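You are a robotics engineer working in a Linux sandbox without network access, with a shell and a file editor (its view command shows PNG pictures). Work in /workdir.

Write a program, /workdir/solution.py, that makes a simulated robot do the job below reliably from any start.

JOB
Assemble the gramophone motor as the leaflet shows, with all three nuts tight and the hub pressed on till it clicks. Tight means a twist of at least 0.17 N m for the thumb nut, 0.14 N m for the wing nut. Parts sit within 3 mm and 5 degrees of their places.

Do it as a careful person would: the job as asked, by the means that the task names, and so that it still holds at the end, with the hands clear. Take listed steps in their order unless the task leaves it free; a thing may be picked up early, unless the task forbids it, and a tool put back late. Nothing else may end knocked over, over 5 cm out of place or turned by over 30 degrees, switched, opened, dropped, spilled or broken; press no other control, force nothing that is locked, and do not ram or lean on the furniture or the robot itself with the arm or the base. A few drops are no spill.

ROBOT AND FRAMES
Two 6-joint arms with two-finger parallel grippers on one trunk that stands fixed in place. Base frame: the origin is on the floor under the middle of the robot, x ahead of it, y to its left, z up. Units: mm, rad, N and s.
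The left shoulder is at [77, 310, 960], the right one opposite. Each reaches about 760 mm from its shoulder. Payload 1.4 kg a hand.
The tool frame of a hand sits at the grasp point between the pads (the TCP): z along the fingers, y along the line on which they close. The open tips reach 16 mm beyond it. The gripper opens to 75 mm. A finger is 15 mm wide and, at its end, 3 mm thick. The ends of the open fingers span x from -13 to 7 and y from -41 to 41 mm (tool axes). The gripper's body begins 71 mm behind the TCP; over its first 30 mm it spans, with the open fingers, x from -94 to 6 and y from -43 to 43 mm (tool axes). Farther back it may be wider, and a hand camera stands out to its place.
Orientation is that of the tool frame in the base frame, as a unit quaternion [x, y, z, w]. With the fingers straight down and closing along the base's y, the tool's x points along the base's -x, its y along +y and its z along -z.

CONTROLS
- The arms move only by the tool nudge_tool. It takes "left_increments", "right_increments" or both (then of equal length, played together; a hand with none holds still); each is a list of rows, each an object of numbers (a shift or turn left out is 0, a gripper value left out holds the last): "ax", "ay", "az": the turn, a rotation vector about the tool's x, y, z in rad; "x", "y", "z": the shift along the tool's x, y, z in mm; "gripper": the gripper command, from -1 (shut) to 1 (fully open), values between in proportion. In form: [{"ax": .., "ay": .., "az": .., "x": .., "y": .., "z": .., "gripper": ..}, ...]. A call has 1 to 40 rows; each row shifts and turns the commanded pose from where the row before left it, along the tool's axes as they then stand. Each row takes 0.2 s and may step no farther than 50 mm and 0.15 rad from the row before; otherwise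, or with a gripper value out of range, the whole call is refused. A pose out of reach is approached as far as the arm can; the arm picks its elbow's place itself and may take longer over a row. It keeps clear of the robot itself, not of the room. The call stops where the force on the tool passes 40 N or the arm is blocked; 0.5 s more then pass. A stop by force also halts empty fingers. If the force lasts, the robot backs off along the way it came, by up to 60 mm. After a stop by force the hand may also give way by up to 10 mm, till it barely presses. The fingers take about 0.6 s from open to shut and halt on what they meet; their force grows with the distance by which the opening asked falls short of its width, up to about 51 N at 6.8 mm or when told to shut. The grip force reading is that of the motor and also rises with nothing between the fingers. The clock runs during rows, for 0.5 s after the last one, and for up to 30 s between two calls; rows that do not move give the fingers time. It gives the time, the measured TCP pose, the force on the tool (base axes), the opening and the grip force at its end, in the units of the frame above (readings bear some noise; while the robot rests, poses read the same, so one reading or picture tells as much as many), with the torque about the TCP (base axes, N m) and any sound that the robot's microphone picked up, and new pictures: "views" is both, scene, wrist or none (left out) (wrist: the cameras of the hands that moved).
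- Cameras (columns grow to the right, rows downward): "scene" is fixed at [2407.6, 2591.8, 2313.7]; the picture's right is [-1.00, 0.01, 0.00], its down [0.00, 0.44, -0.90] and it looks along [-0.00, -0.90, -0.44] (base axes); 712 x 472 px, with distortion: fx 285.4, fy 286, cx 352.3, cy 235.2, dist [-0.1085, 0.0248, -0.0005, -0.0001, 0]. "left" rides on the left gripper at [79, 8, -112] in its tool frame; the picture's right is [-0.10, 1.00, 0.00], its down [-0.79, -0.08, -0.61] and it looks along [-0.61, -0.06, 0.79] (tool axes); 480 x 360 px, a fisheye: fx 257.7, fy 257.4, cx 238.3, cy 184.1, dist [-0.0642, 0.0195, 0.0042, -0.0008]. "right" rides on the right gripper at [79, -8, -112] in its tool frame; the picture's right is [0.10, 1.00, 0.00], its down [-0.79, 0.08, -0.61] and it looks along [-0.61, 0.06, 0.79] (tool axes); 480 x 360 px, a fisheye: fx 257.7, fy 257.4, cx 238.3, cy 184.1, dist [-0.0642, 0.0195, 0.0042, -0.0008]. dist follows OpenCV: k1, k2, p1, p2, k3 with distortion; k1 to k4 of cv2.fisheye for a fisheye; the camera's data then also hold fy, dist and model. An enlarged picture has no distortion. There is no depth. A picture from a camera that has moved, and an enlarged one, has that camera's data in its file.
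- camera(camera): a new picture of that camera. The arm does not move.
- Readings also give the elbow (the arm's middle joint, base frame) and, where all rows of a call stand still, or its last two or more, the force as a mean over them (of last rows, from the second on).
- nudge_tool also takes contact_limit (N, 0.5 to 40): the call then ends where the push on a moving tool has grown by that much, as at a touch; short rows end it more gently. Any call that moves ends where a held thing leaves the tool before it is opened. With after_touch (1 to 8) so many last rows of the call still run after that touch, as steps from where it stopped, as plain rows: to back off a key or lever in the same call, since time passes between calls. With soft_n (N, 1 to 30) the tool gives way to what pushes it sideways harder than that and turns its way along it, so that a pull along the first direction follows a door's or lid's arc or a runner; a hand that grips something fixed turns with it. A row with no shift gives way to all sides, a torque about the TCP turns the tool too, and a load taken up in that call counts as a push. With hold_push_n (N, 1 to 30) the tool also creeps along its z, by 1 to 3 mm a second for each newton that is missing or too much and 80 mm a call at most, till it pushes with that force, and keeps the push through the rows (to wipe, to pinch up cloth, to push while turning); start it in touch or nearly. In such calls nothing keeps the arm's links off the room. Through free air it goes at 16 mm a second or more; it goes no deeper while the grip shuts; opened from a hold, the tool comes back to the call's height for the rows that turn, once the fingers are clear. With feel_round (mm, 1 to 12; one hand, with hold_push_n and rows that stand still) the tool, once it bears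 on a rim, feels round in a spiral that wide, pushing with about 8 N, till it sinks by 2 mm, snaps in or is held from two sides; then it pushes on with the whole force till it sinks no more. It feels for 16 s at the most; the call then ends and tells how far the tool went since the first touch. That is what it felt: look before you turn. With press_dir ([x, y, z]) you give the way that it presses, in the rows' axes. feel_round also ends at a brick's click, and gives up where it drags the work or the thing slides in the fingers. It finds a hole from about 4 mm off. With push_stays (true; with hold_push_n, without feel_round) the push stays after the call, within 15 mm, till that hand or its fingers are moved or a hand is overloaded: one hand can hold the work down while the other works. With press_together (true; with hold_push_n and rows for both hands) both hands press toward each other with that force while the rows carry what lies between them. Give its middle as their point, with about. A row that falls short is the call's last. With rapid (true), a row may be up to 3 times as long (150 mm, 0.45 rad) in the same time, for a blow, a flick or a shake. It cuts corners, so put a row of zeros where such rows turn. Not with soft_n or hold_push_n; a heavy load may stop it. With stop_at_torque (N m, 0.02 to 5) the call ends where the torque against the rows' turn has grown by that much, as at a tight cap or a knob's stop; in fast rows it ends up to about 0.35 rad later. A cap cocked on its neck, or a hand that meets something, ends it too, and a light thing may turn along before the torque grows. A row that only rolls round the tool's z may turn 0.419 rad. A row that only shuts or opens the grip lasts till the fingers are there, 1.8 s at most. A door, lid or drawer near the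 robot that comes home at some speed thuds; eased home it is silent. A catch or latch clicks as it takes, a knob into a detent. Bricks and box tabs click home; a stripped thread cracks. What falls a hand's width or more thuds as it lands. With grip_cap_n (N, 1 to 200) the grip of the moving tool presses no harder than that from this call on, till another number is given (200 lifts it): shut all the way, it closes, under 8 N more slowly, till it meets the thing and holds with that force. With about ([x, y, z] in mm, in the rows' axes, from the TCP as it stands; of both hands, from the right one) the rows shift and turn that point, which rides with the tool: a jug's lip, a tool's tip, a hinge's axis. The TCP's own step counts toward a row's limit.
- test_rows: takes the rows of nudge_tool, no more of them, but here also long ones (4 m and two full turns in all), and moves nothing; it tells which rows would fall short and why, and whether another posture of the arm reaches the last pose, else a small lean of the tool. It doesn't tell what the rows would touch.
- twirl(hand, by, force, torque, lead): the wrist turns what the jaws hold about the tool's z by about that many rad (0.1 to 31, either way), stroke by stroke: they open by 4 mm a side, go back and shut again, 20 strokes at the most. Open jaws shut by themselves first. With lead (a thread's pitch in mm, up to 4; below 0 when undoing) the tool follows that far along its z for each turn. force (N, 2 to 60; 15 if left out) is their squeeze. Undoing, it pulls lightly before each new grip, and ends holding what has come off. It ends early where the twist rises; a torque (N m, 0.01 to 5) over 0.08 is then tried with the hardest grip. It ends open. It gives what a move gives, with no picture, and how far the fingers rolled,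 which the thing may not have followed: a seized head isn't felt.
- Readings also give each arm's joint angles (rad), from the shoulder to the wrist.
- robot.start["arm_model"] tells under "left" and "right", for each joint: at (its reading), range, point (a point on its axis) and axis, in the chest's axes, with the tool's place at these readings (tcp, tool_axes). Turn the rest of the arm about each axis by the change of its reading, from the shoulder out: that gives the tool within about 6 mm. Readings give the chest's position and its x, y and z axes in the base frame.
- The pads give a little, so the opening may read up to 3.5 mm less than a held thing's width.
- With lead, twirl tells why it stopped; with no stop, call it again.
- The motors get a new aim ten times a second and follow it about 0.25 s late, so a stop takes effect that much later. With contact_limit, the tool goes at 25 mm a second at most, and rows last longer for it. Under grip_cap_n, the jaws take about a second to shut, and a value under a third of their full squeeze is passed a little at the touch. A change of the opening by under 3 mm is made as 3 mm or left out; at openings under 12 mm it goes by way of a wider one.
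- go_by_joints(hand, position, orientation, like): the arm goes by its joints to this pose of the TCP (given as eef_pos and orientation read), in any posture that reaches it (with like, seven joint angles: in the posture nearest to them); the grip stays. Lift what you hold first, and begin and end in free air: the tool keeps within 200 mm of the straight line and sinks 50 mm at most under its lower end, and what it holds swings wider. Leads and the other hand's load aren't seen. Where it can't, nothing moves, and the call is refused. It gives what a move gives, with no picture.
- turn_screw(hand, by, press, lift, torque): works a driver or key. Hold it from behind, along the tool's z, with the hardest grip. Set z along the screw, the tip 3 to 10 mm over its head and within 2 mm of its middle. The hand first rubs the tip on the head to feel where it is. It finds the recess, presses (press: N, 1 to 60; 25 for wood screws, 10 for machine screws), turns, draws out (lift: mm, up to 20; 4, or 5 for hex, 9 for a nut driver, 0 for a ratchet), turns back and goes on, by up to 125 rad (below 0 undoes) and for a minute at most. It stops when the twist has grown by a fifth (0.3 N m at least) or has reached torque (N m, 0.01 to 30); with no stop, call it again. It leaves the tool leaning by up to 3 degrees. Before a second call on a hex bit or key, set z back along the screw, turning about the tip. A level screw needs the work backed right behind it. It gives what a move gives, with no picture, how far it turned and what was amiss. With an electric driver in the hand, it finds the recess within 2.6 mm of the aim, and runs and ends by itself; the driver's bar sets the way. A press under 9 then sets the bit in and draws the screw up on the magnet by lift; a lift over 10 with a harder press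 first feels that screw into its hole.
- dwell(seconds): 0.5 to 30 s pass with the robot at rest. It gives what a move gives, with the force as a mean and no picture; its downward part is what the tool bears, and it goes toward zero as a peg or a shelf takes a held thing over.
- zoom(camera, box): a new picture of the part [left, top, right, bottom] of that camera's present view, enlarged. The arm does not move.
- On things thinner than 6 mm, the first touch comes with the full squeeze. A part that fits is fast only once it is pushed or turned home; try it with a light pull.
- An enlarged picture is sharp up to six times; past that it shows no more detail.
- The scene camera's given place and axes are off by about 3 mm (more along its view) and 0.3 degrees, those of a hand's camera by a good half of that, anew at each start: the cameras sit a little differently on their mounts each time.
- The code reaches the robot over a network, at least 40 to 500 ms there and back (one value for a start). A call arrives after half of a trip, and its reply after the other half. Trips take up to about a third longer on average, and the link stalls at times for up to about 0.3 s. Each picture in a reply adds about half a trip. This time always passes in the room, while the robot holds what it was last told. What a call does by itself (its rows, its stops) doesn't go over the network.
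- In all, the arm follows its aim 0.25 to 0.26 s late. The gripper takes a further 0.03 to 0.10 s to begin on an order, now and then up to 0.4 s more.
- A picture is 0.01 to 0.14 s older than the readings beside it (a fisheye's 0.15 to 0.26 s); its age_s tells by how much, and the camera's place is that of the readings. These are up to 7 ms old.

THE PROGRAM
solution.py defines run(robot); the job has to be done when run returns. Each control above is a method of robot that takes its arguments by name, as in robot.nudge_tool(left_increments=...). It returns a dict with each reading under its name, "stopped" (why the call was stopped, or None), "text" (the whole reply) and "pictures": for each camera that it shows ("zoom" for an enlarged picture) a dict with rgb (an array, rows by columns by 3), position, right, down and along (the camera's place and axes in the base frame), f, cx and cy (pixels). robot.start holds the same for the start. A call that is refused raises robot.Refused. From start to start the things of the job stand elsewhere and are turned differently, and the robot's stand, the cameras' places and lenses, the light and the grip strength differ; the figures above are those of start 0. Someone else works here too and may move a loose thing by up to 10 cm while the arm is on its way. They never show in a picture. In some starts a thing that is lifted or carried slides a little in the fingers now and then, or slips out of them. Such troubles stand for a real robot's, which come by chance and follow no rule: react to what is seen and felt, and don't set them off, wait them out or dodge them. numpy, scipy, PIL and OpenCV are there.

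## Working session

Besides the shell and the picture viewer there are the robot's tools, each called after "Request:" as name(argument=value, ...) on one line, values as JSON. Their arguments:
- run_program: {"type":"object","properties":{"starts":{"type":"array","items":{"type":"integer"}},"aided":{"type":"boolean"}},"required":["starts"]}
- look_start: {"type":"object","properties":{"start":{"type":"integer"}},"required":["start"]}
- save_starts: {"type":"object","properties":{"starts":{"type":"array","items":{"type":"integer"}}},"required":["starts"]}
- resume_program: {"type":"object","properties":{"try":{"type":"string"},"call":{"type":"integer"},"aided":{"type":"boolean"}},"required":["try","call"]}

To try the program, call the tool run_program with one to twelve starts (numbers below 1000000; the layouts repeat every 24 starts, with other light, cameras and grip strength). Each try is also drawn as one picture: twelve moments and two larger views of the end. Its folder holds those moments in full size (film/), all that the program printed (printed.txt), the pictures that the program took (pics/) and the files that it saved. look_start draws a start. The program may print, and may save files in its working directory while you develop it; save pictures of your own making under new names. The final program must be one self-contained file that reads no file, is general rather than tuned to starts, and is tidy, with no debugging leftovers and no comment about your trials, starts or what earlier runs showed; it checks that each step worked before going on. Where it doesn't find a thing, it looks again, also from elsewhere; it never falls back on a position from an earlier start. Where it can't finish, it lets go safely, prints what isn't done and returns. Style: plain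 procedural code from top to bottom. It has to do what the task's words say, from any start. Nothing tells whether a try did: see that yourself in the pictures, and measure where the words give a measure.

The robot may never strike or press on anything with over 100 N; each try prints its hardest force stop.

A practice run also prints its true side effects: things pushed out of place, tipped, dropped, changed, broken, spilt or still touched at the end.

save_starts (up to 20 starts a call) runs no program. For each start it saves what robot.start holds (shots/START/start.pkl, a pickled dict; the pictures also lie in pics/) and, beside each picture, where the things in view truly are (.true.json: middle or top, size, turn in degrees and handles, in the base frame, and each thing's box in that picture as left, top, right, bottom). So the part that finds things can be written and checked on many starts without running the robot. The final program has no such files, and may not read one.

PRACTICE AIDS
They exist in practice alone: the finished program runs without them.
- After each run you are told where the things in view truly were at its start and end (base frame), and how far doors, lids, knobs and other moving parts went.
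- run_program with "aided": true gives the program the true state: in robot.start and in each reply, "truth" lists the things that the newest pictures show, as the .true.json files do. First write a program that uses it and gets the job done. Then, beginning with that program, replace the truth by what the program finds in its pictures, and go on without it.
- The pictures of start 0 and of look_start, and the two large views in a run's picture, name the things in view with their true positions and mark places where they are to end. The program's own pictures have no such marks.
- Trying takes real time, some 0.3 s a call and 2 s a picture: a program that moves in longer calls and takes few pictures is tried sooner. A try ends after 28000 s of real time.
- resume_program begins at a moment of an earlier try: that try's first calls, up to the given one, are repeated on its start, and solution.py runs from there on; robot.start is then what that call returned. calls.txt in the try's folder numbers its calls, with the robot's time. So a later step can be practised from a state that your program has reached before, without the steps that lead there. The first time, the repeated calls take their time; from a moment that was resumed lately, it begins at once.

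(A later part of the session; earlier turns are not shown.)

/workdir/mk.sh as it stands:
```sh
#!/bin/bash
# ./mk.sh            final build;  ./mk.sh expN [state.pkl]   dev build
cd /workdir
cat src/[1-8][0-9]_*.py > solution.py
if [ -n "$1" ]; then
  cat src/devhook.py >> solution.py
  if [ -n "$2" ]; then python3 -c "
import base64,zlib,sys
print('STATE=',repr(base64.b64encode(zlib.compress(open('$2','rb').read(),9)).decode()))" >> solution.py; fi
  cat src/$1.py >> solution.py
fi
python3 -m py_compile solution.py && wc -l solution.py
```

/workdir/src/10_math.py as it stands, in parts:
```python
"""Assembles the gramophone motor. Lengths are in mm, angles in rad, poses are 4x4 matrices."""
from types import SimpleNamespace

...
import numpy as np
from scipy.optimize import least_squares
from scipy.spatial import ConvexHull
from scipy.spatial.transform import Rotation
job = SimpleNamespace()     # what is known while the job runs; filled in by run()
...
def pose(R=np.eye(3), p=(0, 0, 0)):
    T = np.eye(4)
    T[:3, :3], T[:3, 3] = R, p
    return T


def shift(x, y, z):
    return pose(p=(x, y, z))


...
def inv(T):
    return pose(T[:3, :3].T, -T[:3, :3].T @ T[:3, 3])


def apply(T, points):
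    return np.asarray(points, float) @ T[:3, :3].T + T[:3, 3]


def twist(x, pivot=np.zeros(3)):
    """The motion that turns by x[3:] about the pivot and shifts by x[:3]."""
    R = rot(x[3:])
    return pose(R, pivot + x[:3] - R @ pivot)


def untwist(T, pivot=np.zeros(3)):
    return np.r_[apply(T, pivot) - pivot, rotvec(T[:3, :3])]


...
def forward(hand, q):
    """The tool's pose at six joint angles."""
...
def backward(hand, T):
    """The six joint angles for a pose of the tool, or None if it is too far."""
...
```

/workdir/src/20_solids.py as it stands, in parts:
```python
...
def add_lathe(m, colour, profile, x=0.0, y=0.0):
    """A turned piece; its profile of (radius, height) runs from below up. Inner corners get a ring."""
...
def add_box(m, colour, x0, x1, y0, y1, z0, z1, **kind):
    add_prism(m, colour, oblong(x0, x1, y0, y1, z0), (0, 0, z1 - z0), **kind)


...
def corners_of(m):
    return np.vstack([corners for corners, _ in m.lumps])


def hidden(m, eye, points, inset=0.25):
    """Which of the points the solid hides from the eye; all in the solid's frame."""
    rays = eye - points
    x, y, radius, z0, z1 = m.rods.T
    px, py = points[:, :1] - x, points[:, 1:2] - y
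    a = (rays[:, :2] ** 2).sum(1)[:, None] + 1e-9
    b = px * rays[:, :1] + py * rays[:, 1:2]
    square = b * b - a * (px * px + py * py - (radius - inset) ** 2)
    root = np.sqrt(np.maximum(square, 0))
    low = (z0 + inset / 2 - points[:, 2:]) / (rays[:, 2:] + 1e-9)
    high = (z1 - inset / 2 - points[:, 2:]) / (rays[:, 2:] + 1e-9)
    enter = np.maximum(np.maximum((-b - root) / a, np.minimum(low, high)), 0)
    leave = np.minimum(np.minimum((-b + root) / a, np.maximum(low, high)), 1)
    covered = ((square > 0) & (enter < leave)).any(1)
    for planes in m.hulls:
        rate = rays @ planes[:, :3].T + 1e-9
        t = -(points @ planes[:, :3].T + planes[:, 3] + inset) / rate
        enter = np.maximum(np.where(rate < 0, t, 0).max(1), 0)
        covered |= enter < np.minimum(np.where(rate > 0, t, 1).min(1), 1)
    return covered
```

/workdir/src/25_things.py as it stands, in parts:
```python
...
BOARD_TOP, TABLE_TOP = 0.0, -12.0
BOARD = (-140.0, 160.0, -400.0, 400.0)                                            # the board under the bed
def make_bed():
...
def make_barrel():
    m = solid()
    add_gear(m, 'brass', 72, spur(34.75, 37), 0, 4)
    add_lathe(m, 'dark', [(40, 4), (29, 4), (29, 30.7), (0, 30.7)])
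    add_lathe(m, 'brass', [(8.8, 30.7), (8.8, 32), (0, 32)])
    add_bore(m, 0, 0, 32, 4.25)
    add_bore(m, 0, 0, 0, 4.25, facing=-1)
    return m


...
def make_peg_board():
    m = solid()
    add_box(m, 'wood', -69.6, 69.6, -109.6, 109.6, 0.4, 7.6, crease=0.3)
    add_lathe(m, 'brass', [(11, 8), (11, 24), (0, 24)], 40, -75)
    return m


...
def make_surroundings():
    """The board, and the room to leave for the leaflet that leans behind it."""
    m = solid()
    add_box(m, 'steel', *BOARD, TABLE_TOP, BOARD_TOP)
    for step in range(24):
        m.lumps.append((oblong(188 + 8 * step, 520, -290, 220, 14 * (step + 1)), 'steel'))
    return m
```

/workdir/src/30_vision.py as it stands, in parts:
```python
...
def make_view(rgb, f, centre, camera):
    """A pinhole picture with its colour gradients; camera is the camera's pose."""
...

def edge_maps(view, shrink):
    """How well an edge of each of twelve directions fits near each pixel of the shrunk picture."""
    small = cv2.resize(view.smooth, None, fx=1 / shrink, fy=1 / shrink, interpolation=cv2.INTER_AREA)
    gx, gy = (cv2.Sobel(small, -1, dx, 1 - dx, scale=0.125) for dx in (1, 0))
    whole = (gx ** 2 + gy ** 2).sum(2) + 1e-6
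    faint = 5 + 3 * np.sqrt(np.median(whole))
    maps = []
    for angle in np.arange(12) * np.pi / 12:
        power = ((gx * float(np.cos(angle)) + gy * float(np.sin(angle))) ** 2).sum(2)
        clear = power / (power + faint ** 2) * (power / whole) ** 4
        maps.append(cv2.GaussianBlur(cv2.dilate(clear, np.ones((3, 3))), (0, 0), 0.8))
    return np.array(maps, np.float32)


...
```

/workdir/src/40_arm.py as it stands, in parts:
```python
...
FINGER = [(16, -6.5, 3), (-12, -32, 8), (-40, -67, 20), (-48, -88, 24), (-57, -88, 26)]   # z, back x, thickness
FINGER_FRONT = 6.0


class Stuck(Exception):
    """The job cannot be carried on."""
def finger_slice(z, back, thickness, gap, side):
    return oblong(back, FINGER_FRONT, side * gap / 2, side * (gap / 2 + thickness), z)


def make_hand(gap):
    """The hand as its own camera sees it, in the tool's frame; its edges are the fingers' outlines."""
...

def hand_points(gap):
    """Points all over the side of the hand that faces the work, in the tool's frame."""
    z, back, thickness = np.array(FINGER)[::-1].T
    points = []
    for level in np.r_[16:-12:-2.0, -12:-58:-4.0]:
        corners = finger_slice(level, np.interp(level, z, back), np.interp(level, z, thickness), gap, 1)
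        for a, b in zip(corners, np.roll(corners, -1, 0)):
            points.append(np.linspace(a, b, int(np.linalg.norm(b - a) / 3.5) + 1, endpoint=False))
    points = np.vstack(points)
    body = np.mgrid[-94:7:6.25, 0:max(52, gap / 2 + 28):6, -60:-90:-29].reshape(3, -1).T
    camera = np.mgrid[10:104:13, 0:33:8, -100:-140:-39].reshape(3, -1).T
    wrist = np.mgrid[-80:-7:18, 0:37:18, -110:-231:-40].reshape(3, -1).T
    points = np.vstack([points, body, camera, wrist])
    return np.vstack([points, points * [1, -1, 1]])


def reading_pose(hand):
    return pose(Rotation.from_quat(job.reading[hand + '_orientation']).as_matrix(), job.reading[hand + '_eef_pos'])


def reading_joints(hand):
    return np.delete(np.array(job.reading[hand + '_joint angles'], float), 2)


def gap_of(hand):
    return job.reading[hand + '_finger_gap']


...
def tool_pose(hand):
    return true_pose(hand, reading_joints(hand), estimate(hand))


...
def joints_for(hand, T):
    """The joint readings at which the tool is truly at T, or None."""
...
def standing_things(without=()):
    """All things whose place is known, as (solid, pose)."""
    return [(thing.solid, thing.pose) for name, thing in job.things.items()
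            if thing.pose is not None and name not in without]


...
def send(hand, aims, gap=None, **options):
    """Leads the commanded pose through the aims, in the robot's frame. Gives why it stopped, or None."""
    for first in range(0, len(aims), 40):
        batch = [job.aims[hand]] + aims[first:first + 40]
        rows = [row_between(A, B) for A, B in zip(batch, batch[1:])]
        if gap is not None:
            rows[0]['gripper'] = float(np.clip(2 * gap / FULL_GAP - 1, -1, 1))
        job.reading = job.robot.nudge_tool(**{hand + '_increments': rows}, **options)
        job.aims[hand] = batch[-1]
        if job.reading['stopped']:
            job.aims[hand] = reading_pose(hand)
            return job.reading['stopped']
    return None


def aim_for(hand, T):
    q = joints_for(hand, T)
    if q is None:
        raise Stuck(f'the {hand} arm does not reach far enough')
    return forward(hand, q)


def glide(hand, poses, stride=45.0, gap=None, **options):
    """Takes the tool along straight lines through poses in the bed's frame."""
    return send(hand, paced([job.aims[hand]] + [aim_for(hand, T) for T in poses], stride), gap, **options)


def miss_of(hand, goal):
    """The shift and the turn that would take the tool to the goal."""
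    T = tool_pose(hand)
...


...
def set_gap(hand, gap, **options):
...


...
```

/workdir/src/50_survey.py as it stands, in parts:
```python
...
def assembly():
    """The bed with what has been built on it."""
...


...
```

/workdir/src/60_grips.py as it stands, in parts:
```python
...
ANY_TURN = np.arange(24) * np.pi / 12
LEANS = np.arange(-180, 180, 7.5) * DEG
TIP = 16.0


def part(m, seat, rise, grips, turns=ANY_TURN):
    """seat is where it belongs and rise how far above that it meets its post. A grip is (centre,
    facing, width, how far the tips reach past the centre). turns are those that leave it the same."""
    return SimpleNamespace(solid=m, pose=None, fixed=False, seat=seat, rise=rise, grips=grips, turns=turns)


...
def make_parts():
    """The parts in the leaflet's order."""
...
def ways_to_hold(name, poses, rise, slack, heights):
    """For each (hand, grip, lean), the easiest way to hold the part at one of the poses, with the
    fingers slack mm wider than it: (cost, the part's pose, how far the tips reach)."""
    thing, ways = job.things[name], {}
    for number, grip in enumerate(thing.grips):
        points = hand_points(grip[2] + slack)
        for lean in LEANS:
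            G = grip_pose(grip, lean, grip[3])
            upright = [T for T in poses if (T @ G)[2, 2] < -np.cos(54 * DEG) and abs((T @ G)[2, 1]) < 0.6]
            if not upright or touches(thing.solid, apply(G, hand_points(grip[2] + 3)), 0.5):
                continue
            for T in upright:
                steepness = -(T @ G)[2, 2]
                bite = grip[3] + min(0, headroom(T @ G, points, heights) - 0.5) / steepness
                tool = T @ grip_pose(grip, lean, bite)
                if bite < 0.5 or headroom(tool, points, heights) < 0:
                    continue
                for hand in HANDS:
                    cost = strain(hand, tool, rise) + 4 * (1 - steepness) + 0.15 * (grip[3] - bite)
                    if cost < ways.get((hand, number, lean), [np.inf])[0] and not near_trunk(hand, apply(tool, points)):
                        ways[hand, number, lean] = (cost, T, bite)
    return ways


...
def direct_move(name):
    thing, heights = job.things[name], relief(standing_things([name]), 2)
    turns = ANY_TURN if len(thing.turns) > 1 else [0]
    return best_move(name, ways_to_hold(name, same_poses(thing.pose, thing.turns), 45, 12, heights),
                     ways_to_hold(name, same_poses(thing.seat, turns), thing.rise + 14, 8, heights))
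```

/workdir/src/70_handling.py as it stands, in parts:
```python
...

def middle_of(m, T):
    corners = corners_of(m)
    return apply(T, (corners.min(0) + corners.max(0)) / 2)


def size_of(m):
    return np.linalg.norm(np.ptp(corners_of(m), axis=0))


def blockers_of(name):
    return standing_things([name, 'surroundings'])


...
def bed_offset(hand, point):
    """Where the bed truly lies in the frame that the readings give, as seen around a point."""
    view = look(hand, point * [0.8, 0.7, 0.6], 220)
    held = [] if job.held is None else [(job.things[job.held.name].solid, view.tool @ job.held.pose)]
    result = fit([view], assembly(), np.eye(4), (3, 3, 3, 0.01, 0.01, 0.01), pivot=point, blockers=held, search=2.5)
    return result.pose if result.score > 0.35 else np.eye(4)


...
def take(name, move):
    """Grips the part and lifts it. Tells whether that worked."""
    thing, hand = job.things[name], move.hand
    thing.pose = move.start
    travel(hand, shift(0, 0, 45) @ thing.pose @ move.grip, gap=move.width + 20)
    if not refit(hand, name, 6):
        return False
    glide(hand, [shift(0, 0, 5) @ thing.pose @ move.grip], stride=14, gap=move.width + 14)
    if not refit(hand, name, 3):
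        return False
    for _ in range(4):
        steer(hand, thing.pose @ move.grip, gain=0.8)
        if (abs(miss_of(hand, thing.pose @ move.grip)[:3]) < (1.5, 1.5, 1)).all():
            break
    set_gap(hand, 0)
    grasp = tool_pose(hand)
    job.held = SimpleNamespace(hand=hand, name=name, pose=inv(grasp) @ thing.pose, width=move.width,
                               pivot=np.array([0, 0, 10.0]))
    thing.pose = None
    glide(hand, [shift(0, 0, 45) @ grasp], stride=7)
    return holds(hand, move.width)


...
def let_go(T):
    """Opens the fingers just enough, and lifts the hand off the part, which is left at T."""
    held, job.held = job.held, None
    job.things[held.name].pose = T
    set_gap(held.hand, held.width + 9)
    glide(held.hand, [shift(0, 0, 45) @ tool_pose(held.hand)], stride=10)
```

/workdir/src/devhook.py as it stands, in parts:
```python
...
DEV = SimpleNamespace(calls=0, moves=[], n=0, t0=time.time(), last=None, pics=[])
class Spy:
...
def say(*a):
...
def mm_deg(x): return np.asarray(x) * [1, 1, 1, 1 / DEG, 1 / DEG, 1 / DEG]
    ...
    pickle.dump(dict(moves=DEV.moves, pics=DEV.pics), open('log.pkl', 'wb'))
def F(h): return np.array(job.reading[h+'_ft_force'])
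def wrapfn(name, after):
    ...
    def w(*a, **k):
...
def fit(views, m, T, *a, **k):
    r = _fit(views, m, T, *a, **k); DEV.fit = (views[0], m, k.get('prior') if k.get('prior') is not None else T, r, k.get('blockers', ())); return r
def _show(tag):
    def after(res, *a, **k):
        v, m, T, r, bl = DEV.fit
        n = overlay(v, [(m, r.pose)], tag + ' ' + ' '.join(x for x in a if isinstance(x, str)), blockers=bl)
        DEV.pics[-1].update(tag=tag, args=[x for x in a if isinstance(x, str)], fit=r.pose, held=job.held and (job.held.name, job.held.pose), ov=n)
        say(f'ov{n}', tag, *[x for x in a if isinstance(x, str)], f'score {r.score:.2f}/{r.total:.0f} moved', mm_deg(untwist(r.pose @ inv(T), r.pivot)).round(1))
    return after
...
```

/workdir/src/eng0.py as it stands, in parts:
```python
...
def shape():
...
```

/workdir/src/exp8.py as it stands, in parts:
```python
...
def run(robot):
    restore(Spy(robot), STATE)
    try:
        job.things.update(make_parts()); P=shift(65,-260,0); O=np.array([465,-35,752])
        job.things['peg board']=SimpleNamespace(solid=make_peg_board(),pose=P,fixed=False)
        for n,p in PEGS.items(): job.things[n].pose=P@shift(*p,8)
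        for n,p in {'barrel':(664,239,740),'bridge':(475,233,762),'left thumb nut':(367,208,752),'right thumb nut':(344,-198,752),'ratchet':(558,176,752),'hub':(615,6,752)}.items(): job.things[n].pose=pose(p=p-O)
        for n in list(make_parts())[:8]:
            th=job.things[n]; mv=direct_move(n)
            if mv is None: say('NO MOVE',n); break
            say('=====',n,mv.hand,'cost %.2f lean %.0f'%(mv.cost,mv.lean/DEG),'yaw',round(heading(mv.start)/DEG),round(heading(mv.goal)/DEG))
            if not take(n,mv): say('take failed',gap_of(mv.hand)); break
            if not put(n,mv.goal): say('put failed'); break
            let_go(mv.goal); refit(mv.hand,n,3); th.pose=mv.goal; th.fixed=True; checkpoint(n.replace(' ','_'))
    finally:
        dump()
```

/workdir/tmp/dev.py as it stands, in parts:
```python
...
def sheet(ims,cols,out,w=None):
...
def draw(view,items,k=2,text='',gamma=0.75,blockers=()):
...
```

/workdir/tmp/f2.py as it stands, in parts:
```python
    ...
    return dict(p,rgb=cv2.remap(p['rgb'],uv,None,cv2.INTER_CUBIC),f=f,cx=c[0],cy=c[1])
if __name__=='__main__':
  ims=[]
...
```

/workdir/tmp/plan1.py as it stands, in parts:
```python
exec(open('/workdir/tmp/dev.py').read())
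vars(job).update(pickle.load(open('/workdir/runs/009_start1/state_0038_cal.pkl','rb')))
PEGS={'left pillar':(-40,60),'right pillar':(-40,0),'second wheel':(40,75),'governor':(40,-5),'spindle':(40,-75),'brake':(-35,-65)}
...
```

View /workdir/tmp/a.png

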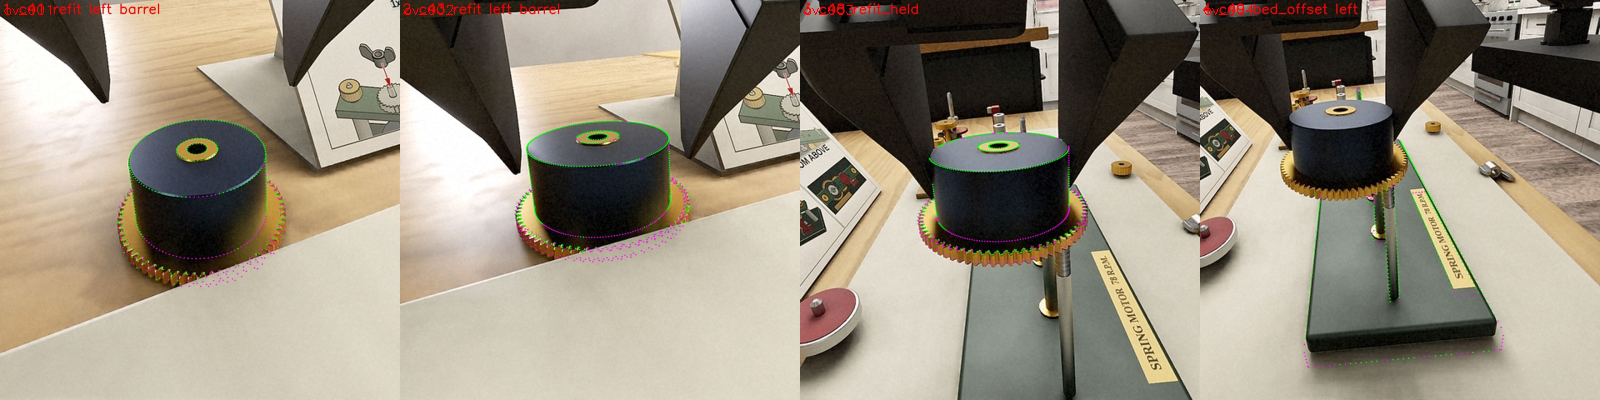

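```bash
cd /workdir && cat > tmp/st1.py <<'E'
exec(open('/workdir/tmp/dev.py').read())
def jac(hand,q):
    T=forward(hand,q); return np.array([untwist(forward(hand,q+d)@inv(T),T[:3,3]) for d in 1e-6*np.eye(6)]).T/1e-6
def replay(run,state,h):
    S=pickle.load(open(state,'rb')); A=S['aims'][h]; out=[]
    for m in pickle.load(open(f'/workdir/runs/{run}/log.pkl','rb'))['moves']:
        rows=m['args'].get(h+'_increments',[])
        if not rows: continue
        for r in rows: A=A@twist(np.array([r.get(k,0) for k in ('x','y','z','ax','ay','az')],float))
        r=m['rep']; q=np.delete(np.array(r[h+'_joint angles']),2); qa=backward(h,A)
        J=jac(h,q); tau=J[:3].T@r[h+'_ft_force']/1000+J[3:].T@r[h+'_wrist_torque']
        out.append((m['call'],qa,q,tau,r))
    return out
if __name__=='__main__':
  for run,h in (('014_start1','left'),('012_start1','right')):
    for c,qa,q,tau,r in replay(run,'/workdir/runs/009_start1/state_0038_cal.pkl',h):
        if qa is not None: print(c,((qa-q)*1000).round(0),tau.round(2),r[h+'_ft_force'],r[h+'_wrist_torque'])
E
python3 tmp/st1.py
```

```text
40 [-6. 14. -5. -3. -2.  1.] [ 0.13 -0.63 -0.1   0.22 -0.1   0.01] [-1.3, 0.0, 1.6] [-0.02, 0.11, -0.05]
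42 [-3.  4.  8. -9.  1. -3.] [ 0.01 -0.9  -0.81 -0.42 -0.02  0.02] [1.6, -0.2, 1.1] [-0.01, 0.05, 0.01]
44 [-2.  3.  6. -7.  1. -4.] [ 0.1   0.6   0.99  0.73 -0.03  0.07] [-3.5, 0.1, 0.1] [0.0, -0.03, 0.05]
45 [-3.  5. -1.  5. -0. -4.] [-0.07 -0.23 -0.07  0.06  0.08 -0.02] [-0.2, 0.1, 0.6] [0.09, 0.07, 0.02]
46 [  1. -37. -13. -37.  -4.   2.] [-0.06  3.42  3.49  2.08  0.06  0.07] [-8.1, 0.8, -3.6] [0.01, -0.09, 0.06]
47 [ 34. -11.   1.   7. -88.  11.] [-3.6  -0.36 -1.55 -1.34  1.2  -0.39] [8.1, 3.7, -0.2] [-0.01, -0.01, -0.02]
50 [  53.   -8.   -8.   21. -150.   29.] [-5.28 -0.36 -1.95 -1.7   1.96 -0.61] [11.2, 5.9, -0.4] [0.19, -0.06, -0.07]
51 [  71.   -4.   -8.   22. -211.   37.] [-6.22  0.22 -0.43 -0.54  2.25 -0.5 ] [7.7, 10.3, -0.9] [0.12, -0.08, -0.09]
52 [  90.    6.    8.   -4. -268.   49.] [-7.72 -1.14 -1.14 -0.54  2.74 -0.58] [8.5, 13.4, 2.1] [0.24, -0.14, -0.09]
53 [ 111.   21.   14.  -20. -319.   57.] [-8.64 -1.13 -0.2   0.41  3.08 -0.49] [6.0, 17.2, 2.9] [0.35, -0.1, -0.12]
54 [ 130.   40.   16.  -36. -366.   61.] [-10.5   -2.48  -0.77   0.52   3.56  -0.6 ] [6.6, 21.4, 5.9] [0.36, -0.15, -0.17]
55 [ 140.   50.   12.  -16. -367.   64.] [-12.35  -3.37  -2.51  -0.66   3.7   -0.9 ] [13.1, 22.0, 7.1] [0.18, 0.08, -0.4]
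56 [ 150.   57.   19.   -9. -383.   68.] [-11.93  -4.48  -2.49  -0.06   3.67  -0.74] [10.1, 22.8, 10.1] [0.47, 0.0, -0.31]
1 [-6. -1. -6.  2.  3.  3.] [-0.12 -0.57 -1.63 -1.12  0.04 -0.06] [5.0, -0.5, 1.6] [0.02, 0.1, 0.06]
3 [ -0.  12. -16.   5.  -2.   0.] [-0.06  0.46  1.12  0.86  0.04 -0.08] [-3.5, -0.3, -0.2] [0.0, 0.01, 0.05]
5 [-2.  4.  2. -2. -2. -2.] [ 0.06 -0.17 -0.06  0.05 -0.04  0.04] [-0.1, 0.2, 0.5] [0.01, 0.02, -0.03]
7 [-2.  8. -2.  5. -3. -4.] [-0.16 -0.48 -1.01 -0.68  0.05  0.01] [3.1, -0.3, 0.2] [0.0, 0.07, -0.01]
8 [-2.  2.  0.  1. -6. -4.] [-0.39  0.04  0.32  0.31  0.14  0.01] [-1.1, -0.8, 0.4] [0.0, 0.04, -0.05]
9 [ -2. -10.  -8.   7.   0.   0.] [ 0.03  0.49  0.14 -0.14  0.03  0.01] [0.6, 0.1, -1.3] [-0.04, 0.03, -0.01]
11 [ -0. -16.  13.  -7.  -2.  -4.] [-0.06 -0.56 -1.46 -1.23  0.02 -0.04] [4.9, 1.8, 0.8] [-0.01, 0.03, 0.02]
14 [ -1. -15.  12. -10.  -3.   0.] [-0.23 -0.18 -0.47 -0.38  0.09 -0.05] [1.8, 0.1, 0.3] [-0.01, 0.03, 0.02]
15 [ -2. -13.   5.  -6.  -5.   1.] [-0.11  0.09 -0.35 -0.44  0.05  0.  ] [1.8, 0.5, -0.4] [-0.02, 0.01, -0.02]
17 [ -3. -14.  10. -10.  -8.   1.] [ 0.39  0.58  0.69  0.4  -0.13  0.05] [-1.7, 0.3, -1.1] [-0.03, 0.04, -0.01]
18 [ -3. -13.  11. -10.   1.  -1.] [-0.18  0.92  1.26  0.74  0.09  0.  ] [-2.9, -1.6, -1.9] [0.01, -0.04, -0.02]
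19 [ -1. -13.   9.  -7.   3.  -0.] [ 0.42  0.2  -0.16 -0.27 -0.18  0.04] [0.9, 1.4, -0.5] [0.0, 0.07, 0.0]
20 [-0. -6.  0. -1.  5. -0.] [-0.35 -0.25 -0.8  -0.71  0.1  -0.06] [3.0, 0.3, 0.2] [0.03, 0.01, 0.02]
21 [-3. -2.  2. -1. -1. -2.] [-0.21 -0.36 -0.39 -0.18  0.06 -0.05] [1.0, -0.2, 0.8] [0.01, 0.03, 0.03]
22 [-3.  2.  0. -2. -1. -1.] [-0.03  0.74  0.42 -0.    0.07 -0.01] [0.2, 0.0, -1.7] [-0.07, 0.03, 0.0]
23 [-3.  1. -1. -0. -2. -1.] [ 0.09 -0.03 -0.03 -0.   -0.04  0.04] [0.0, 0.3, 0.1] [-0.01, 0.02, -0.03]
24 [-3.  3. -5.  4. -3. -1.] [ 0.23  0.15 -0.46 -0.58 -0.1   0.07] [2.0, 1.5, -0.7] [0.0, 0.01, -0.05]
25 [-5.  6. -6.  6. -4. -1.] [-0.02 -0.44 -1.57 -1.36  0.    0.01] [5.4, 2.2, 0.3] [-0.03, 0.05, -0.02]
26 [-4. -3.  4. -4. -5. -1.] [-0.12  0.18  0.42  0.32  0.09 -0.01] [-1.3, -0.8, -0.3] [-0.02, -0.06, -0.01]
```

```bash
cd /workdir
cat > tmp/v1.py <<'E'
exec(open('/workdir/tmp/dev.py').read())
L=pickle.load(open('/workdir/runs/014_start1/log.pkl','rb'))
def mk(p):
    v=make_view(p['rgb'],p['f'],p['centre'],p['camera']); v.tool=p['tool']; v.blockers=[(make_hand(p['gap']),p['tool'])]; return v
p=L['pics'][-1]; v=mk(p); bed=make_bed(); held=[(make_barrel(),v.tool@p['held'][1])]; ims=[]
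for s in (2.5,5,8):
    r=fit([v],bed,np.eye(4),(4,4,4,.02,.02,.02),pivot=np.array([0,50,105.]),blockers=held,search=s)
    r=fit([v],bed,r.pose,(4,4,4,.02,.02,.02),pivot=np.array([0,50,105.]),blockers=held,search=2,prior=np.eye(4))
    print(s,r.score,untwist(r.pose,r.pivot)*[1,1,1,57,57,57]); ims.append(draw(v,[(bed,r.pose)],blockers=held))
sheet(ims[::2],2,'tmp/a.png',700)
E
python3 tmp/v1.py
```

```text
2.5 0.6921004454070421 [-2.27  1.79  2.27 -0.15  0.48 -0.57]
5 0.6960019066736748 [-2.5   0.51  2.34 -0.19  0.36 -0.54]
8 0.7001179756623552 [-2.58  0.08  2.36 -0.2   0.32 -0.52]
```

View /workdir/tmp/a.png

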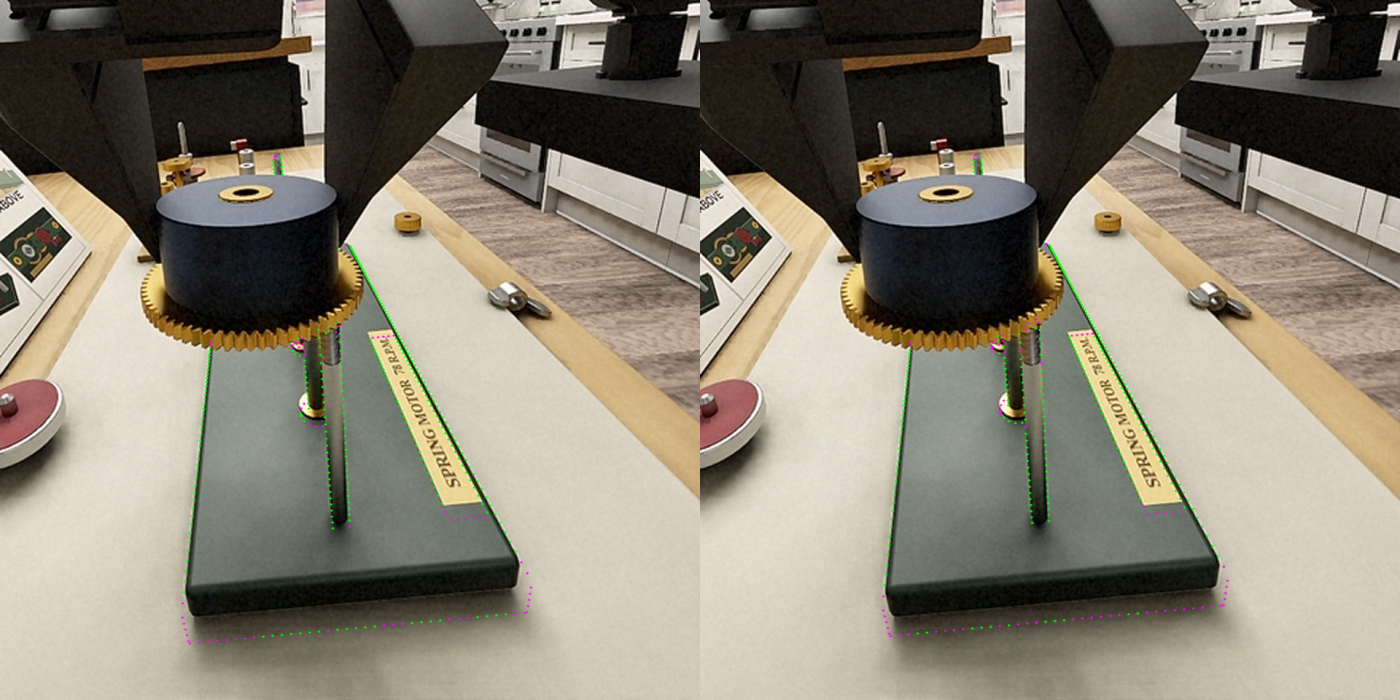

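```bash
cd /workdir && cat >> tmp/v1.py <<'E'
ims=[]
r0=fit([v],bed,np.eye(4),(4,4,4,.02,.02,.02),pivot=np.array([0,50,105.]),blockers=held,search=2.5)
C=np.linalg.inv(r0.info); w,V=np.linalg.eigh(C[:3,:3]); d=C[:,:3]@V[:,-1]/w[-1]; print(np.sqrt(w),d)
for k in (-12,-8,-4,4,8):
    r=fit([v],bed,twist(k*d,r0.pivot)@r0.pose,(4,4,4,.02,.02,.02),pivot=r0.pivot,blockers=held,search=2,prior=np.eye(4))
    print(k,r.score,untwist(r.pose,r.pivot)*[1,1,1,57,57,57]); ims.append((r.score,draw(v,[(bed,r.pose)],blockers=held)))
sheet([max(ims,key=lambda a:a[0])[1]],1,'tmp/a.png',700)
E
python3 tmp/v1.py
```

```text
2.5 0.6921004454070421 [-2.27  1.79  2.27 -0.15  0.48 -0.57]
5 0.6960019066736748 [-2.5   0.51  2.34 -0.19  0.36 -0.54]
8 0.7001179756623552 [-2.58  0.08  2.36 -0.2   0.32 -0.52]
[0.18 0.26 0.46] [ 0.18  0.86  0.48 -0.01  0.    0.  ]
-12 0.700825517781655 [-2.61 -0.04  2.36 -0.23  0.3  -0.51]
-8 0.698235939822783 [-2.56  0.21  2.34 -0.12  0.33 -0.55]
-4 0.691985224731347 [-2.3   1.48  2.28 -0.13  0.47 -0.58]
4 0.6908153153533183 [-2.26  1.82  2.27 -0.15  0.49 -0.57]
8 0.6896663343065128 [-2.18  1.89  2.25 -0.18  0.53 -0.56]
```

```bash
cd /workdir && cat > tmp/v2.py <<'E'
exec(open('/workdir/tmp/v1.py').read().split('for s in')[0])
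for k in (-12,-8,-4,0,4,8):
    r=fit([v],bed,shift(-2.3,k,2.3),(4,4,4,.02,.02,.02),pivot=np.array([0,50,105.]),blockers=held,search=2,prior=np.eye(4))
    print(k,r.score,untwist(r.pose,r.pivot)*[1,1,1,57,57,57]); ims.append((r.score,draw(v,[(bed,r.pose)],blockers=held)))
sheet([max(ims,key=lambda a:a[0])[1]],1,'tmp/a.png',700)
E
python3 tmp/v2.py
```

```text
-12 0.6909076701763691 [-3.71 -4.85  2.69 -0.65 -0.29 -0.3 ]
-8 0.7836225259705516 [-3.64 -4.86  2.38 -0.16 -0.21 -0.41]
-4 0.7784961482368626 [-3.66 -4.83  2.35 -0.16 -0.22 -0.43]
0 0.7000585830169622 [-2.59  0.05  2.35 -0.2   0.31 -0.53]
4 0.6474765590584743 [-1.82  3.84  2.11  0.16  0.73 -0.68]
8 0.6028284942842352 [-1.02  7.75  2.    0.11  1.15 -0.68]
```

View /workdir/tmp/a.png

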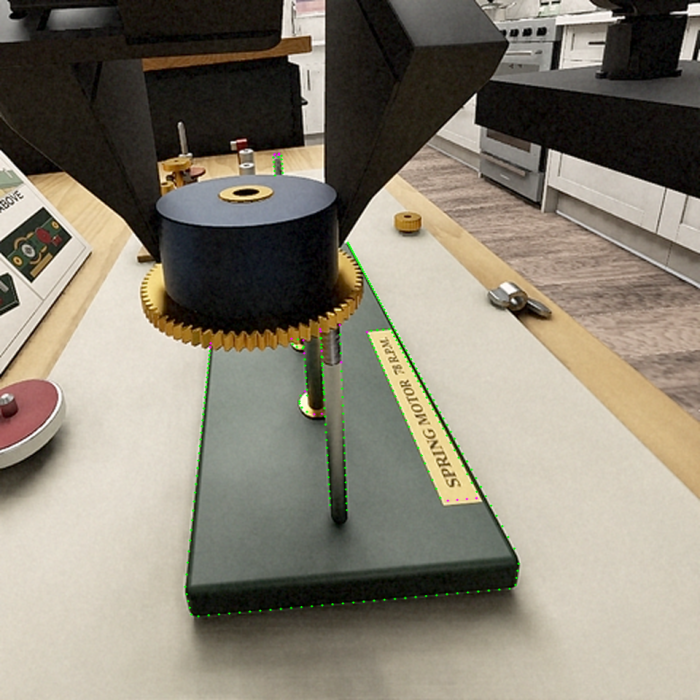

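```bash
cd /workdir && python3 - <<'E'
def sub(f,a,b,n=1):
    s=open(f).read(); assert a in s,(f,a); open(f,'w').write(s.replace(a,b))
sub('src/40_arm.py','''def aim_for(hand, T):
    q = joints_for(hand, T)
    if q is None:
        raise Stuck(f'the {hand} arm does not reach far enough')
    return forward(hand, q)
''','''def aim_for(hand, T, push=0.0):
    """The command under which the soft arm, with what it holds, rests at T and pushes down so hard."""
    q = joints_for(hand, T)
    if q is None:
        raise Stuck(f'the {hand} arm does not reach far enough')
    point = np.array([0, 0, TIP])
    if job.held is not None and job.held.hand == hand:
        thing = job.things[job.held.name]
        point, push = middle_of(thing.solid, job.held.pose), push - thing.weight
    heights = np.array([apply(forward(hand, q + dq), point)[2] for dq in np.vstack([np.zeros(6), 1e-5 * np.eye(6)])])
    return forward(hand, q - push * (heights[1:] - heights[0]) / 1e-5 / STIFFNESS)
''')
sub('src/40_arm.py',"FINGER_FRONT = 6.0\n","FINGER_FRONT, TIP = 6.0, 16.0\nSTIFFNESS = np.array([80e3, 80e3, 80e3, 10e3, 10e3, 10e3])     # of the joints, N mm per rad\n")
sub('src/60_grips.py',"TIP = 16.0\n","")
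sub('src/70_handling.py','''def middle_of(m, T):
    corners = corners_of(m)
    return apply(T, (corners.min(0) + corners.max(0)) / 2)


def size_of(m):
    return np.linalg.norm(np.ptp(corners_of(m), axis=0))


''','')
sub('src/20_solids.py','''def hidden(m, eye''','''def middle_of(m, T):
    corners = corners_of(m)
    return apply(T, (corners.min(0) + corners.max(0)) / 2)


def size_of(m):
    return np.linalg.norm(np.ptp(corners_of(m), axis=0))


def hidden(m, eye''')
sub('src/60_grips.py',"def part(m, seat, rise, grips, turns=ANY_TURN):","def part(m, weight, seat, rise, grips, turns=ANY_TURN):")
sub('src/60_grips.py',"fixed=False, seat=seat, rise=rise, grips=grips, turns=turns)","fixed=False, weight=weight, seat=seat, rise=rise,\n                           grips=grips, turns=turns)")
for n,w in dict(barrel=3.2,spindle=0.5,second_wheel=0.8,governor=0.6,brake=0.4,pillar=0.6,bridge=2.0,thumb_nut=0.3,pawl=0.1,ratchet=0.4,wing_nut=0.2,hub=0.8).items():
    sub('src/60_grips.py',f"part(make_{n}(), ",f"part(make_{n}(), {w}, ")
sub('src/60_grips.py',"0.15 * (grip[3] - bite)","0.15 * (grip[3] - bite) + number // 2")
sub('src/25_things.py',"[(40, 4), (29, 4), (29, 30.7), (0, 30.7)]","[(29, 4), (29, 30.7), (0, 30.7)]")
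sub('src/25_things.py',"    add_box(m, 'steel', *BOARD, TABLE_TOP, BOARD_TOP)\n","    add_box(m, 'steel', *BOARD, TABLE_TOP, BOARD_TOP)\n    m.hulls[0] = m.hulls[0] @ shift(0, 0, 2)\n")
sub('src/25_things.py',"    add_lathe(m, 'brass', [(11, 8), (11, 24), (0, 24)], 40, -75)\n","    m.hulls = []\n    add_lathe(m, 'brass', [(11, 8), (11, 24), (0, 24)], 40, -75)\n")
sub('src/70_handling.py',"standing_things([name, 'surroundings'])","standing_things([name])")
sub('src/30_vision.py','''def edge_maps(''','''def thorough_fit(views, m, T, spread, steps, **options):
    """A fit that is begun again from each of the steps away, as like edges side by side can mislead it."""
    options = {'prior': T, **options}
    best = fit(views, m, T, spread, **options)
    for step in steps:
        for way in (1, -1):
            other = fit(views, m, pose(p=way * np.asarray(step)) @ best.pose, spread, **options)
            if other.score > best.score + 0.005:
                best = other
                break
    return best


def edge_maps(''')
sub('src/70_handling.py',"result = fit([view], assembly(), np.eye(4), (3, 3, 3, 0.01, 0.01, 0.01), pivot=point, blockers=held, search=2.5)","result = thorough_fit([view], assembly(), np.eye(4), (3, 3, 3, 0.01, 0.01, 0.01), [(0, 4, 0), (4, 0, 0)],\n                          pivot=point, blockers=held, search=2.5)")
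sub('src/70_handling.py',"    glide(hand, [shift(0, 0, 45) @ grasp], stride=7)\n","    glide(hand, [grasp, shift(0, 0, 45) @ grasp], stride=9)\n")
sub('src/70_handling.py',"    set_gap(held.hand, held.width + 9)\n","    glide(held.hand, [tool_pose(held.hand)], stride=15)\n    set_gap(held.hand, held.width + 9)\n")
sub('src/devhook.py',"def _show(tag):","""_tfit = thorough_fit
def thorough_fit(views, m, T, *a, **k):
    r = _tfit(views, m, T, *a, **k); DEV.fit = (views[0], m, k.get('prior') if k.get('prior') is not None else T, r, k.get('blockers', ())); return r
def lag_weight(h):
    q = reading_joints(h); th = job.things[job.held.name]; p = middle_of(th.solid, job.held.pose)
    z = np.array([apply(forward(h, q + dq), p)[2] for dq in np.vstack([np.zeros(6), 1e-5 * np.eye(6)])]); g = (z[1:] - z[0]) / 1e-5 / STIFFNESS
    lag = backward(h, job.aims[h]) - q; w = 1 / np.array([3, 8, 8, 8, 4, 4]) ** 2
    return (g * w) @ lag / ((g * w) @ g)
def _after_travel(r, h, goal, *a, **k):
    say('  travel miss', mm_deg(miss_of(h, goal)).round(1), 'F', F(h), 'gap', gap_of(h), f'weight {lag_weight(h):.1f}' if job.held else '')
wrapfn('travel', _after_travel)
def _after_take(r, name, mv):
    if job.held: say('  took', r, 'gap', gap_of(mv.hand), 'F', F(mv.hand), f'weight {lag_weight(mv.hand):.1f}')
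wrapfn('take', _after_take)
def _show(tag):""")
sub('src/exp8.py',"job.things.update(make_parts());","job.things.update(make_parts()); job.things['surroundings'].solid=make_surroundings();")
E
./mk.sh exp8 runs/009_start1/state_0038_cal.pkl
```

```text
1422 solution.py
```

Request:
resume_program(try="009_start1", call=38)

```text
start 1: the program ran to its end; ended at 101 s after 22 calls; force stops 0; side effects: gm barrel is still touched; gm bed is still touched; picture: runs/015_start1/film.png
truly, at the start (base frame, mm): spring barrel middle [664.0, 239.0, 756.0], turned 113.0 degrees; second wheel middle [570.0, -220.0, 788.0], turned -90.0 degrees; turntable spindle middle [570.0, -370.0, 805.0], turned -90.0 degrees; governor middle [570.0, -300.0, 789.0], turned -90.0 degrees; speed brake middle [497.0, -360.0, 790.0], turned -90.0 degrees; pillar middle [490.0, -235.0, 791.0], turned -90.0 degrees; pillar middle [490.0, -295.0, 791.0], turned -90.0 degrees; motor bridge middle [475.0, 233.0, 771.0], turned -90.0 degrees; pawl middle [361.0, 141.0, 757.0], turned 121.0 degrees; ratchet wheel middle [558.0, 176.0, 756.0], turned 27.0 degrees; thumb nut middle [344.0, -198.0, 759.0], turned -60.0 degrees; thumb nut middle [367.0, 208.0, 759.0], turned -106.0 degrees; wing nut middle [314.0, -77.0, 750.0], turned -179.0 degrees; turntable hub middle [615.0, 6.0, 768.0], turned -164.0 degrees; bridge rest middle [475.0, 233.0, 757.0], turned -90.0 degrees; peg board middle [530.0, -295.0, 767.0], turned -90.0 degrees
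truly, at the end (base frame, mm): spring barrel middle [465.0, 14.0, 798.0], turned 39.0 degrees; second wheel middle [570.0, -220.0, 788.0], turned -90.0 degrees; turntable spindle middle [570.0, -370.0, 805.0], turned -90.0 degrees; governor middle [570.0, -300.0, 789.0], turned -90.0 degrees; speed brake middle [497.0, -360.0, 790.0], turned -90.0 degrees; pillar middle [490.0, -235.0, 791.0], turned -90.0 degrees; pillar middle [490.0, -295.0, 791.0], turned -90.0 degrees; motor bridge middle [475.0, 233.0, 771.0], turned -90.0 degrees; pawl middle [361.0, 141.0, 757.0], turned 121.0 degrees; ratchet wheel middle [558.0, 176.0, 756.0], turned 27.0 degrees; thumb nut middle [344.0, -198.0, 759.0], turned -60.0 degrees; thumb nut middle [367.0, 208.0, 759.0], turned -106.0 degrees; wing nut middle [314.0, -77.0, 750.0], turned -179.0 degrees; turntable hub middle [615.0, 6.0, 768.0], turned -164.0 degrees; motor bed middle [465.0, -35.0, 804.0], turned -90.0 degrees; repair board middle [475.0, -35.0, 746.0], turned -90.0 degrees
[38 t=63 r=1] ===== barrel left cost 2.72 lean 38 yaw -15 -90
[40 t=72 r=9]   travel miss [ 0.4  2.7 -5.4 -0.2  0.1  0.1] F [ 2.6 -0.3  0.9] gap 75.0 
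[41 t=72 r=11] ov1 refit left barrel score 0.57/663 moved [ 0.6  0.3  2.9  0.2 -0.4 -0.8]
[43 t=74 r=15] ov2 refit left barrel score 0.52/658 moved [ 0.5 -0.   1.7 -0.1  0.5  0.1]
[44 t=76 r=17]   steer drop 0.0 miss [ 1.1  0.   0.2 -0.2 -0.1  0.4] z 17.2 lag [-0.1  1.4 -2.3] F [-2.4 -0.2  0.5] gap 72.0
[46 t=81 r=26]   took True gap 57.0 F [-9.8  0.9 -2.7] weight 4.3
[47 t=85 r=33]   travel miss [ 2.6 -1.   5.6 -0.5 -1.   0. ] F [ 3.1 -1.1 -3.4] gap 57.0 weight 3.6
[48 t=85 r=34] ov3 refit_held score 0.50/640 moved [ 1.  -0.1 -0.1  0.1 -0.2  0.2]
[49 t=85 r=37] ov4 bed_offset left score 0.83/377 moved [-0.1 -0.   1.5 -0.2 -0.2 -0.2]
[50 t=87 r=38]   steer drop 0.0 miss [ 1.2 -0.9 -0.  -0.1 -0.6  0.1] z 137.8 lag [ 7.6 -7.8 19.3] F [ 3.3 -1.7 -3.1] gap 57.0
[51 t=88 r=40]   steer drop 0.0 miss [ 0.4 -0.5 -2.7  0.1 -0.1  0.1] z 137.5 lag [ 7.5 -7.8 17.1] F [ 2.6 -1.  -3.6] gap 57.0
[52 t=89 r=42]   steer drop 4.0 miss [-0.9 -0.7  3.1  0.2  0.4 -0.2] z 134.4 lag [ 7.3 -8.2 17.3] F [ 2.1 -0.7 -2.7] gap 57.0
[53 t=90 r=45]   steer drop 4.0 miss [-0.1 -0.4  1.9  0.1  0.3 -0. ] z 132.5 lag [ 6.8 -8.5 14.3] F [-0.5  0.5 -2.4] gap 57.0
[54 t=92 r=49]   steer drop 4.0 miss [ 0.4  0.4  2.3  0.2  0.3 -0. ] z 130.2 lag [ 7.1 -7.8 12.5] F [ 0.   0.2 -3.5] gap 57.0
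[55 t=93 r=53]   steer drop 4.0 miss [ 1.3 -0.2  5.3 -0.1 -0.1  0.1] z 124.9 lag [ 8.  -8.2 13.5] F [-3.9  2.  -3.7] gap 57.0
[56 t=97 r=65]   steer drop 79.1 miss [ 0.6 -0.2 66.9  0.2  0.6 -0. ] z 58.0 lag [ 6.6 -7.3  2. ] F [0.7 1.5 2.2] gap 57.0
[57 t=98 r=70]   steer drop 2.5 miss [ 0.3 -1.2  0.5  0.1  0.6 -0.1] z 57.4 lag [ 6.8 -7.8 -0.2] F [-3.6  2.5  1.8] gap 57.0
[58 t=99 r=75]   steer drop 2.5 miss [ 0.4 -0.1 -0.1  0.1  0.5 -0.1] z 57.5 lag [ 7.3 -8.  -2.9] F [-6.9  2.8  2.6] gap 57.0
[59 t=100 r=80]   steer drop 2.5 miss [ 0.2  0.1 -0.3  0.2  0.4 -0.2] z 57.8 lag [ 7.4 -8.1 -5.5] F [-4.4  3.4  3.8] gap 57.0
[60 t=101 r=86]   steer drop 2.5 miss [ 0.   0.7  0.3 -0.  -0.3 -0.1] z 57.4 lag [ 7.4 -7.8 -7.9] F [-2.6  1.5  4.2] gap 57.0
[60 t=101 r=86] put failed
```

```bash
cd /workdir && ls runs/015_start1/film; python3 - <<'E'
exec(open('/workdir/tmp/dev.py').read())
L=pickle.load(open('/workdir/runs/015_start1/log.pkl','rb'))
vars(job).update(pickle.load(open('/workdir/runs/009_start1/state_0038_cal.pkl','rb')))
job.reading=L['moves'][-1]['rep']; T=tool_pose('left'); print(T)
for n,p in dict(stud=(0,100,103),arbor=(0,50,105),post=(0,5,85)).items(): print(n,apply(inv(T),p))
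im=cv2.imread('/workdir/runs/015_start1/film.png'); print(im.shape); h=im.shape[0]
cv2.imwrite('tmp/a.png',im[int(h*0.55):])
E
```

```text
00_63s.png
01_68s.png
02_68s.png
03_74s.png
04_81s.png
05_81s.png
06_87s.png
07_87s.png
08_93s.png
09_99s.png
10_99s.png
11_101s.png
[[ 0.    1.   -0.   -0.13]
 [ 0.79 -0.   -0.61 51.99]
 [-0.61 -0.   -0.79 57.44]
 [ 0.    0.    0.    1.  ]]
stud [ 10.05  -0.09 -65.42]
arbor [-30.7    0.06 -36.38]
post [-54.02   0.22   6.99]
(1000, 1280, 3)
```

View /workdir/tmp/a.png

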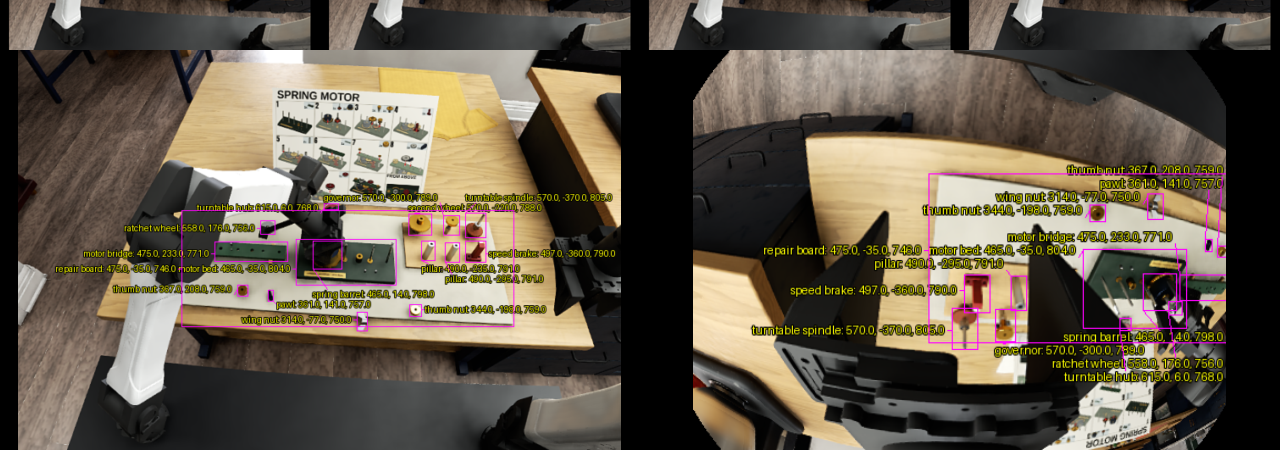

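```bash
cd /workdir && python3 - <<'E'
def sub(f,a,b,n=1):
    s=open(f).read(); assert a in s,(f,a); open(f,'w').write(s.replace(a,b))
s=open('src/40_arm.py').read()
a=s.index('def hand_points(gap):'); b=s.index('def reading_pose')
s=s[:a]+'''def box_skin(low, high, spacing):
    axes = [np.linspace(a, b, int(np.ceil((b - a) / spacing)) + 1) for a, b in zip(low, high)]
    points = np.stack(np.meshgrid(*axes), -1).reshape(-1, 3)
    return points[((points == low) | (points == high)).any(1)]


@lru_cache(maxsize=200)
def hand_points(gap):
    """Points all over the hand, in the tool's frame."""
    z, back, thickness = np.array(FINGER)[::-1].T
    points = []
    for level in np.r_[16:-12:-2.0, -12:-58:-4.0]:
        corners = finger_slice(level, np.interp(level, z, back), np.interp(level, z, thickness), gap, 1)
        for a, b in zip(corners, np.roll(corners, -1, 0)):
            points.append(np.linspace(a, b, int(np.linalg.norm(b - a) / 3.5) + 1, endpoint=False))
    half_width = max(48, gap / 2 + 26)
    body = box_skin((-94, -half_width, -102), (8, half_width, -60), 6.5)
    camera = box_skin((8, -32, -139), (104, 32, -100), 6.5)
    wrist = box_skin((-80, -36, -230), (-8, 36, -110), 18)
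    fingers = np.vstack(points)
    return np.vstack([fingers, fingers * [1, -1, 1], body[body[:, 2] > -102], camera[camera[:, 2] > -139], wrist])


'''+s[b:]
open('src/40_arm.py','w').write(s)
sub('src/10_math.py',"from types import SimpleNamespace","from functools import lru_cache\nfrom types import SimpleNamespace")
sub('src/10_math.py',"from scipy.optimize import least_squares\n","")
sub('src/60_grips.py',"part(make_barrel(), 3.2,","part(make_barrel(), 3.6,")
E
python3 tmp/plan1.py; ./mk.sh exp8 runs/009_start1/state_0038_cal.pkl
```

```text
barrel None 0.2
spindle ('right', np.float64(1.23), 22, 0, 30, array([-0.77,  0.  , 75.85])) 0.4
second wheel ('right', np.float64(1.31), 22, 15, 60, array([-3.44,  0.  , 58.31])) 0.3
governor ('right', np.float64(1.22), 15, 0, 60, array([-1.81,  0.  , 60.76])) 0.3
brake ('right', np.float64(1.93), 30, 0, 0, array([-2.96,  0.  , 51.99])) 0.1
left pillar ('right', np.float64(1.7), 30, 15, 30, array([-1.  ,  0.  , 47.73])) 0.3
right pillar ('right', np.float64(0.76), 7, 0, 0, array([-0.26,  0.  , 47.98])) 0.4
bridge ('left', np.float64(2.29), 22, 0, 0, array([ 0.  ,  3.44, 12.31])) 0.1
left thumb nut ('left', np.float64(0.75), 15, -15, -30, array([-2.59,  0.  , 18.66])) 0.3
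right thumb nut ('right', np.float64(0.54), 7, 30, 30, array([-1.31,  0.  , 18.91])) 0.3
pawl None 0.1
ratchet ('left', np.float64(1.6), 15, -15, -60, array([-3.35,  0.  , 17.51])) 0.2
wing nut ('left', np.float64(1.2), 15, 0, -30, array([-1.81,  0.  , 21.76])) 0.4
hub ('left', np.float64(3.02), 45, -45, -45, array([-6.36,  0.  , 23.36])) 0.3
1429 solution.py
```

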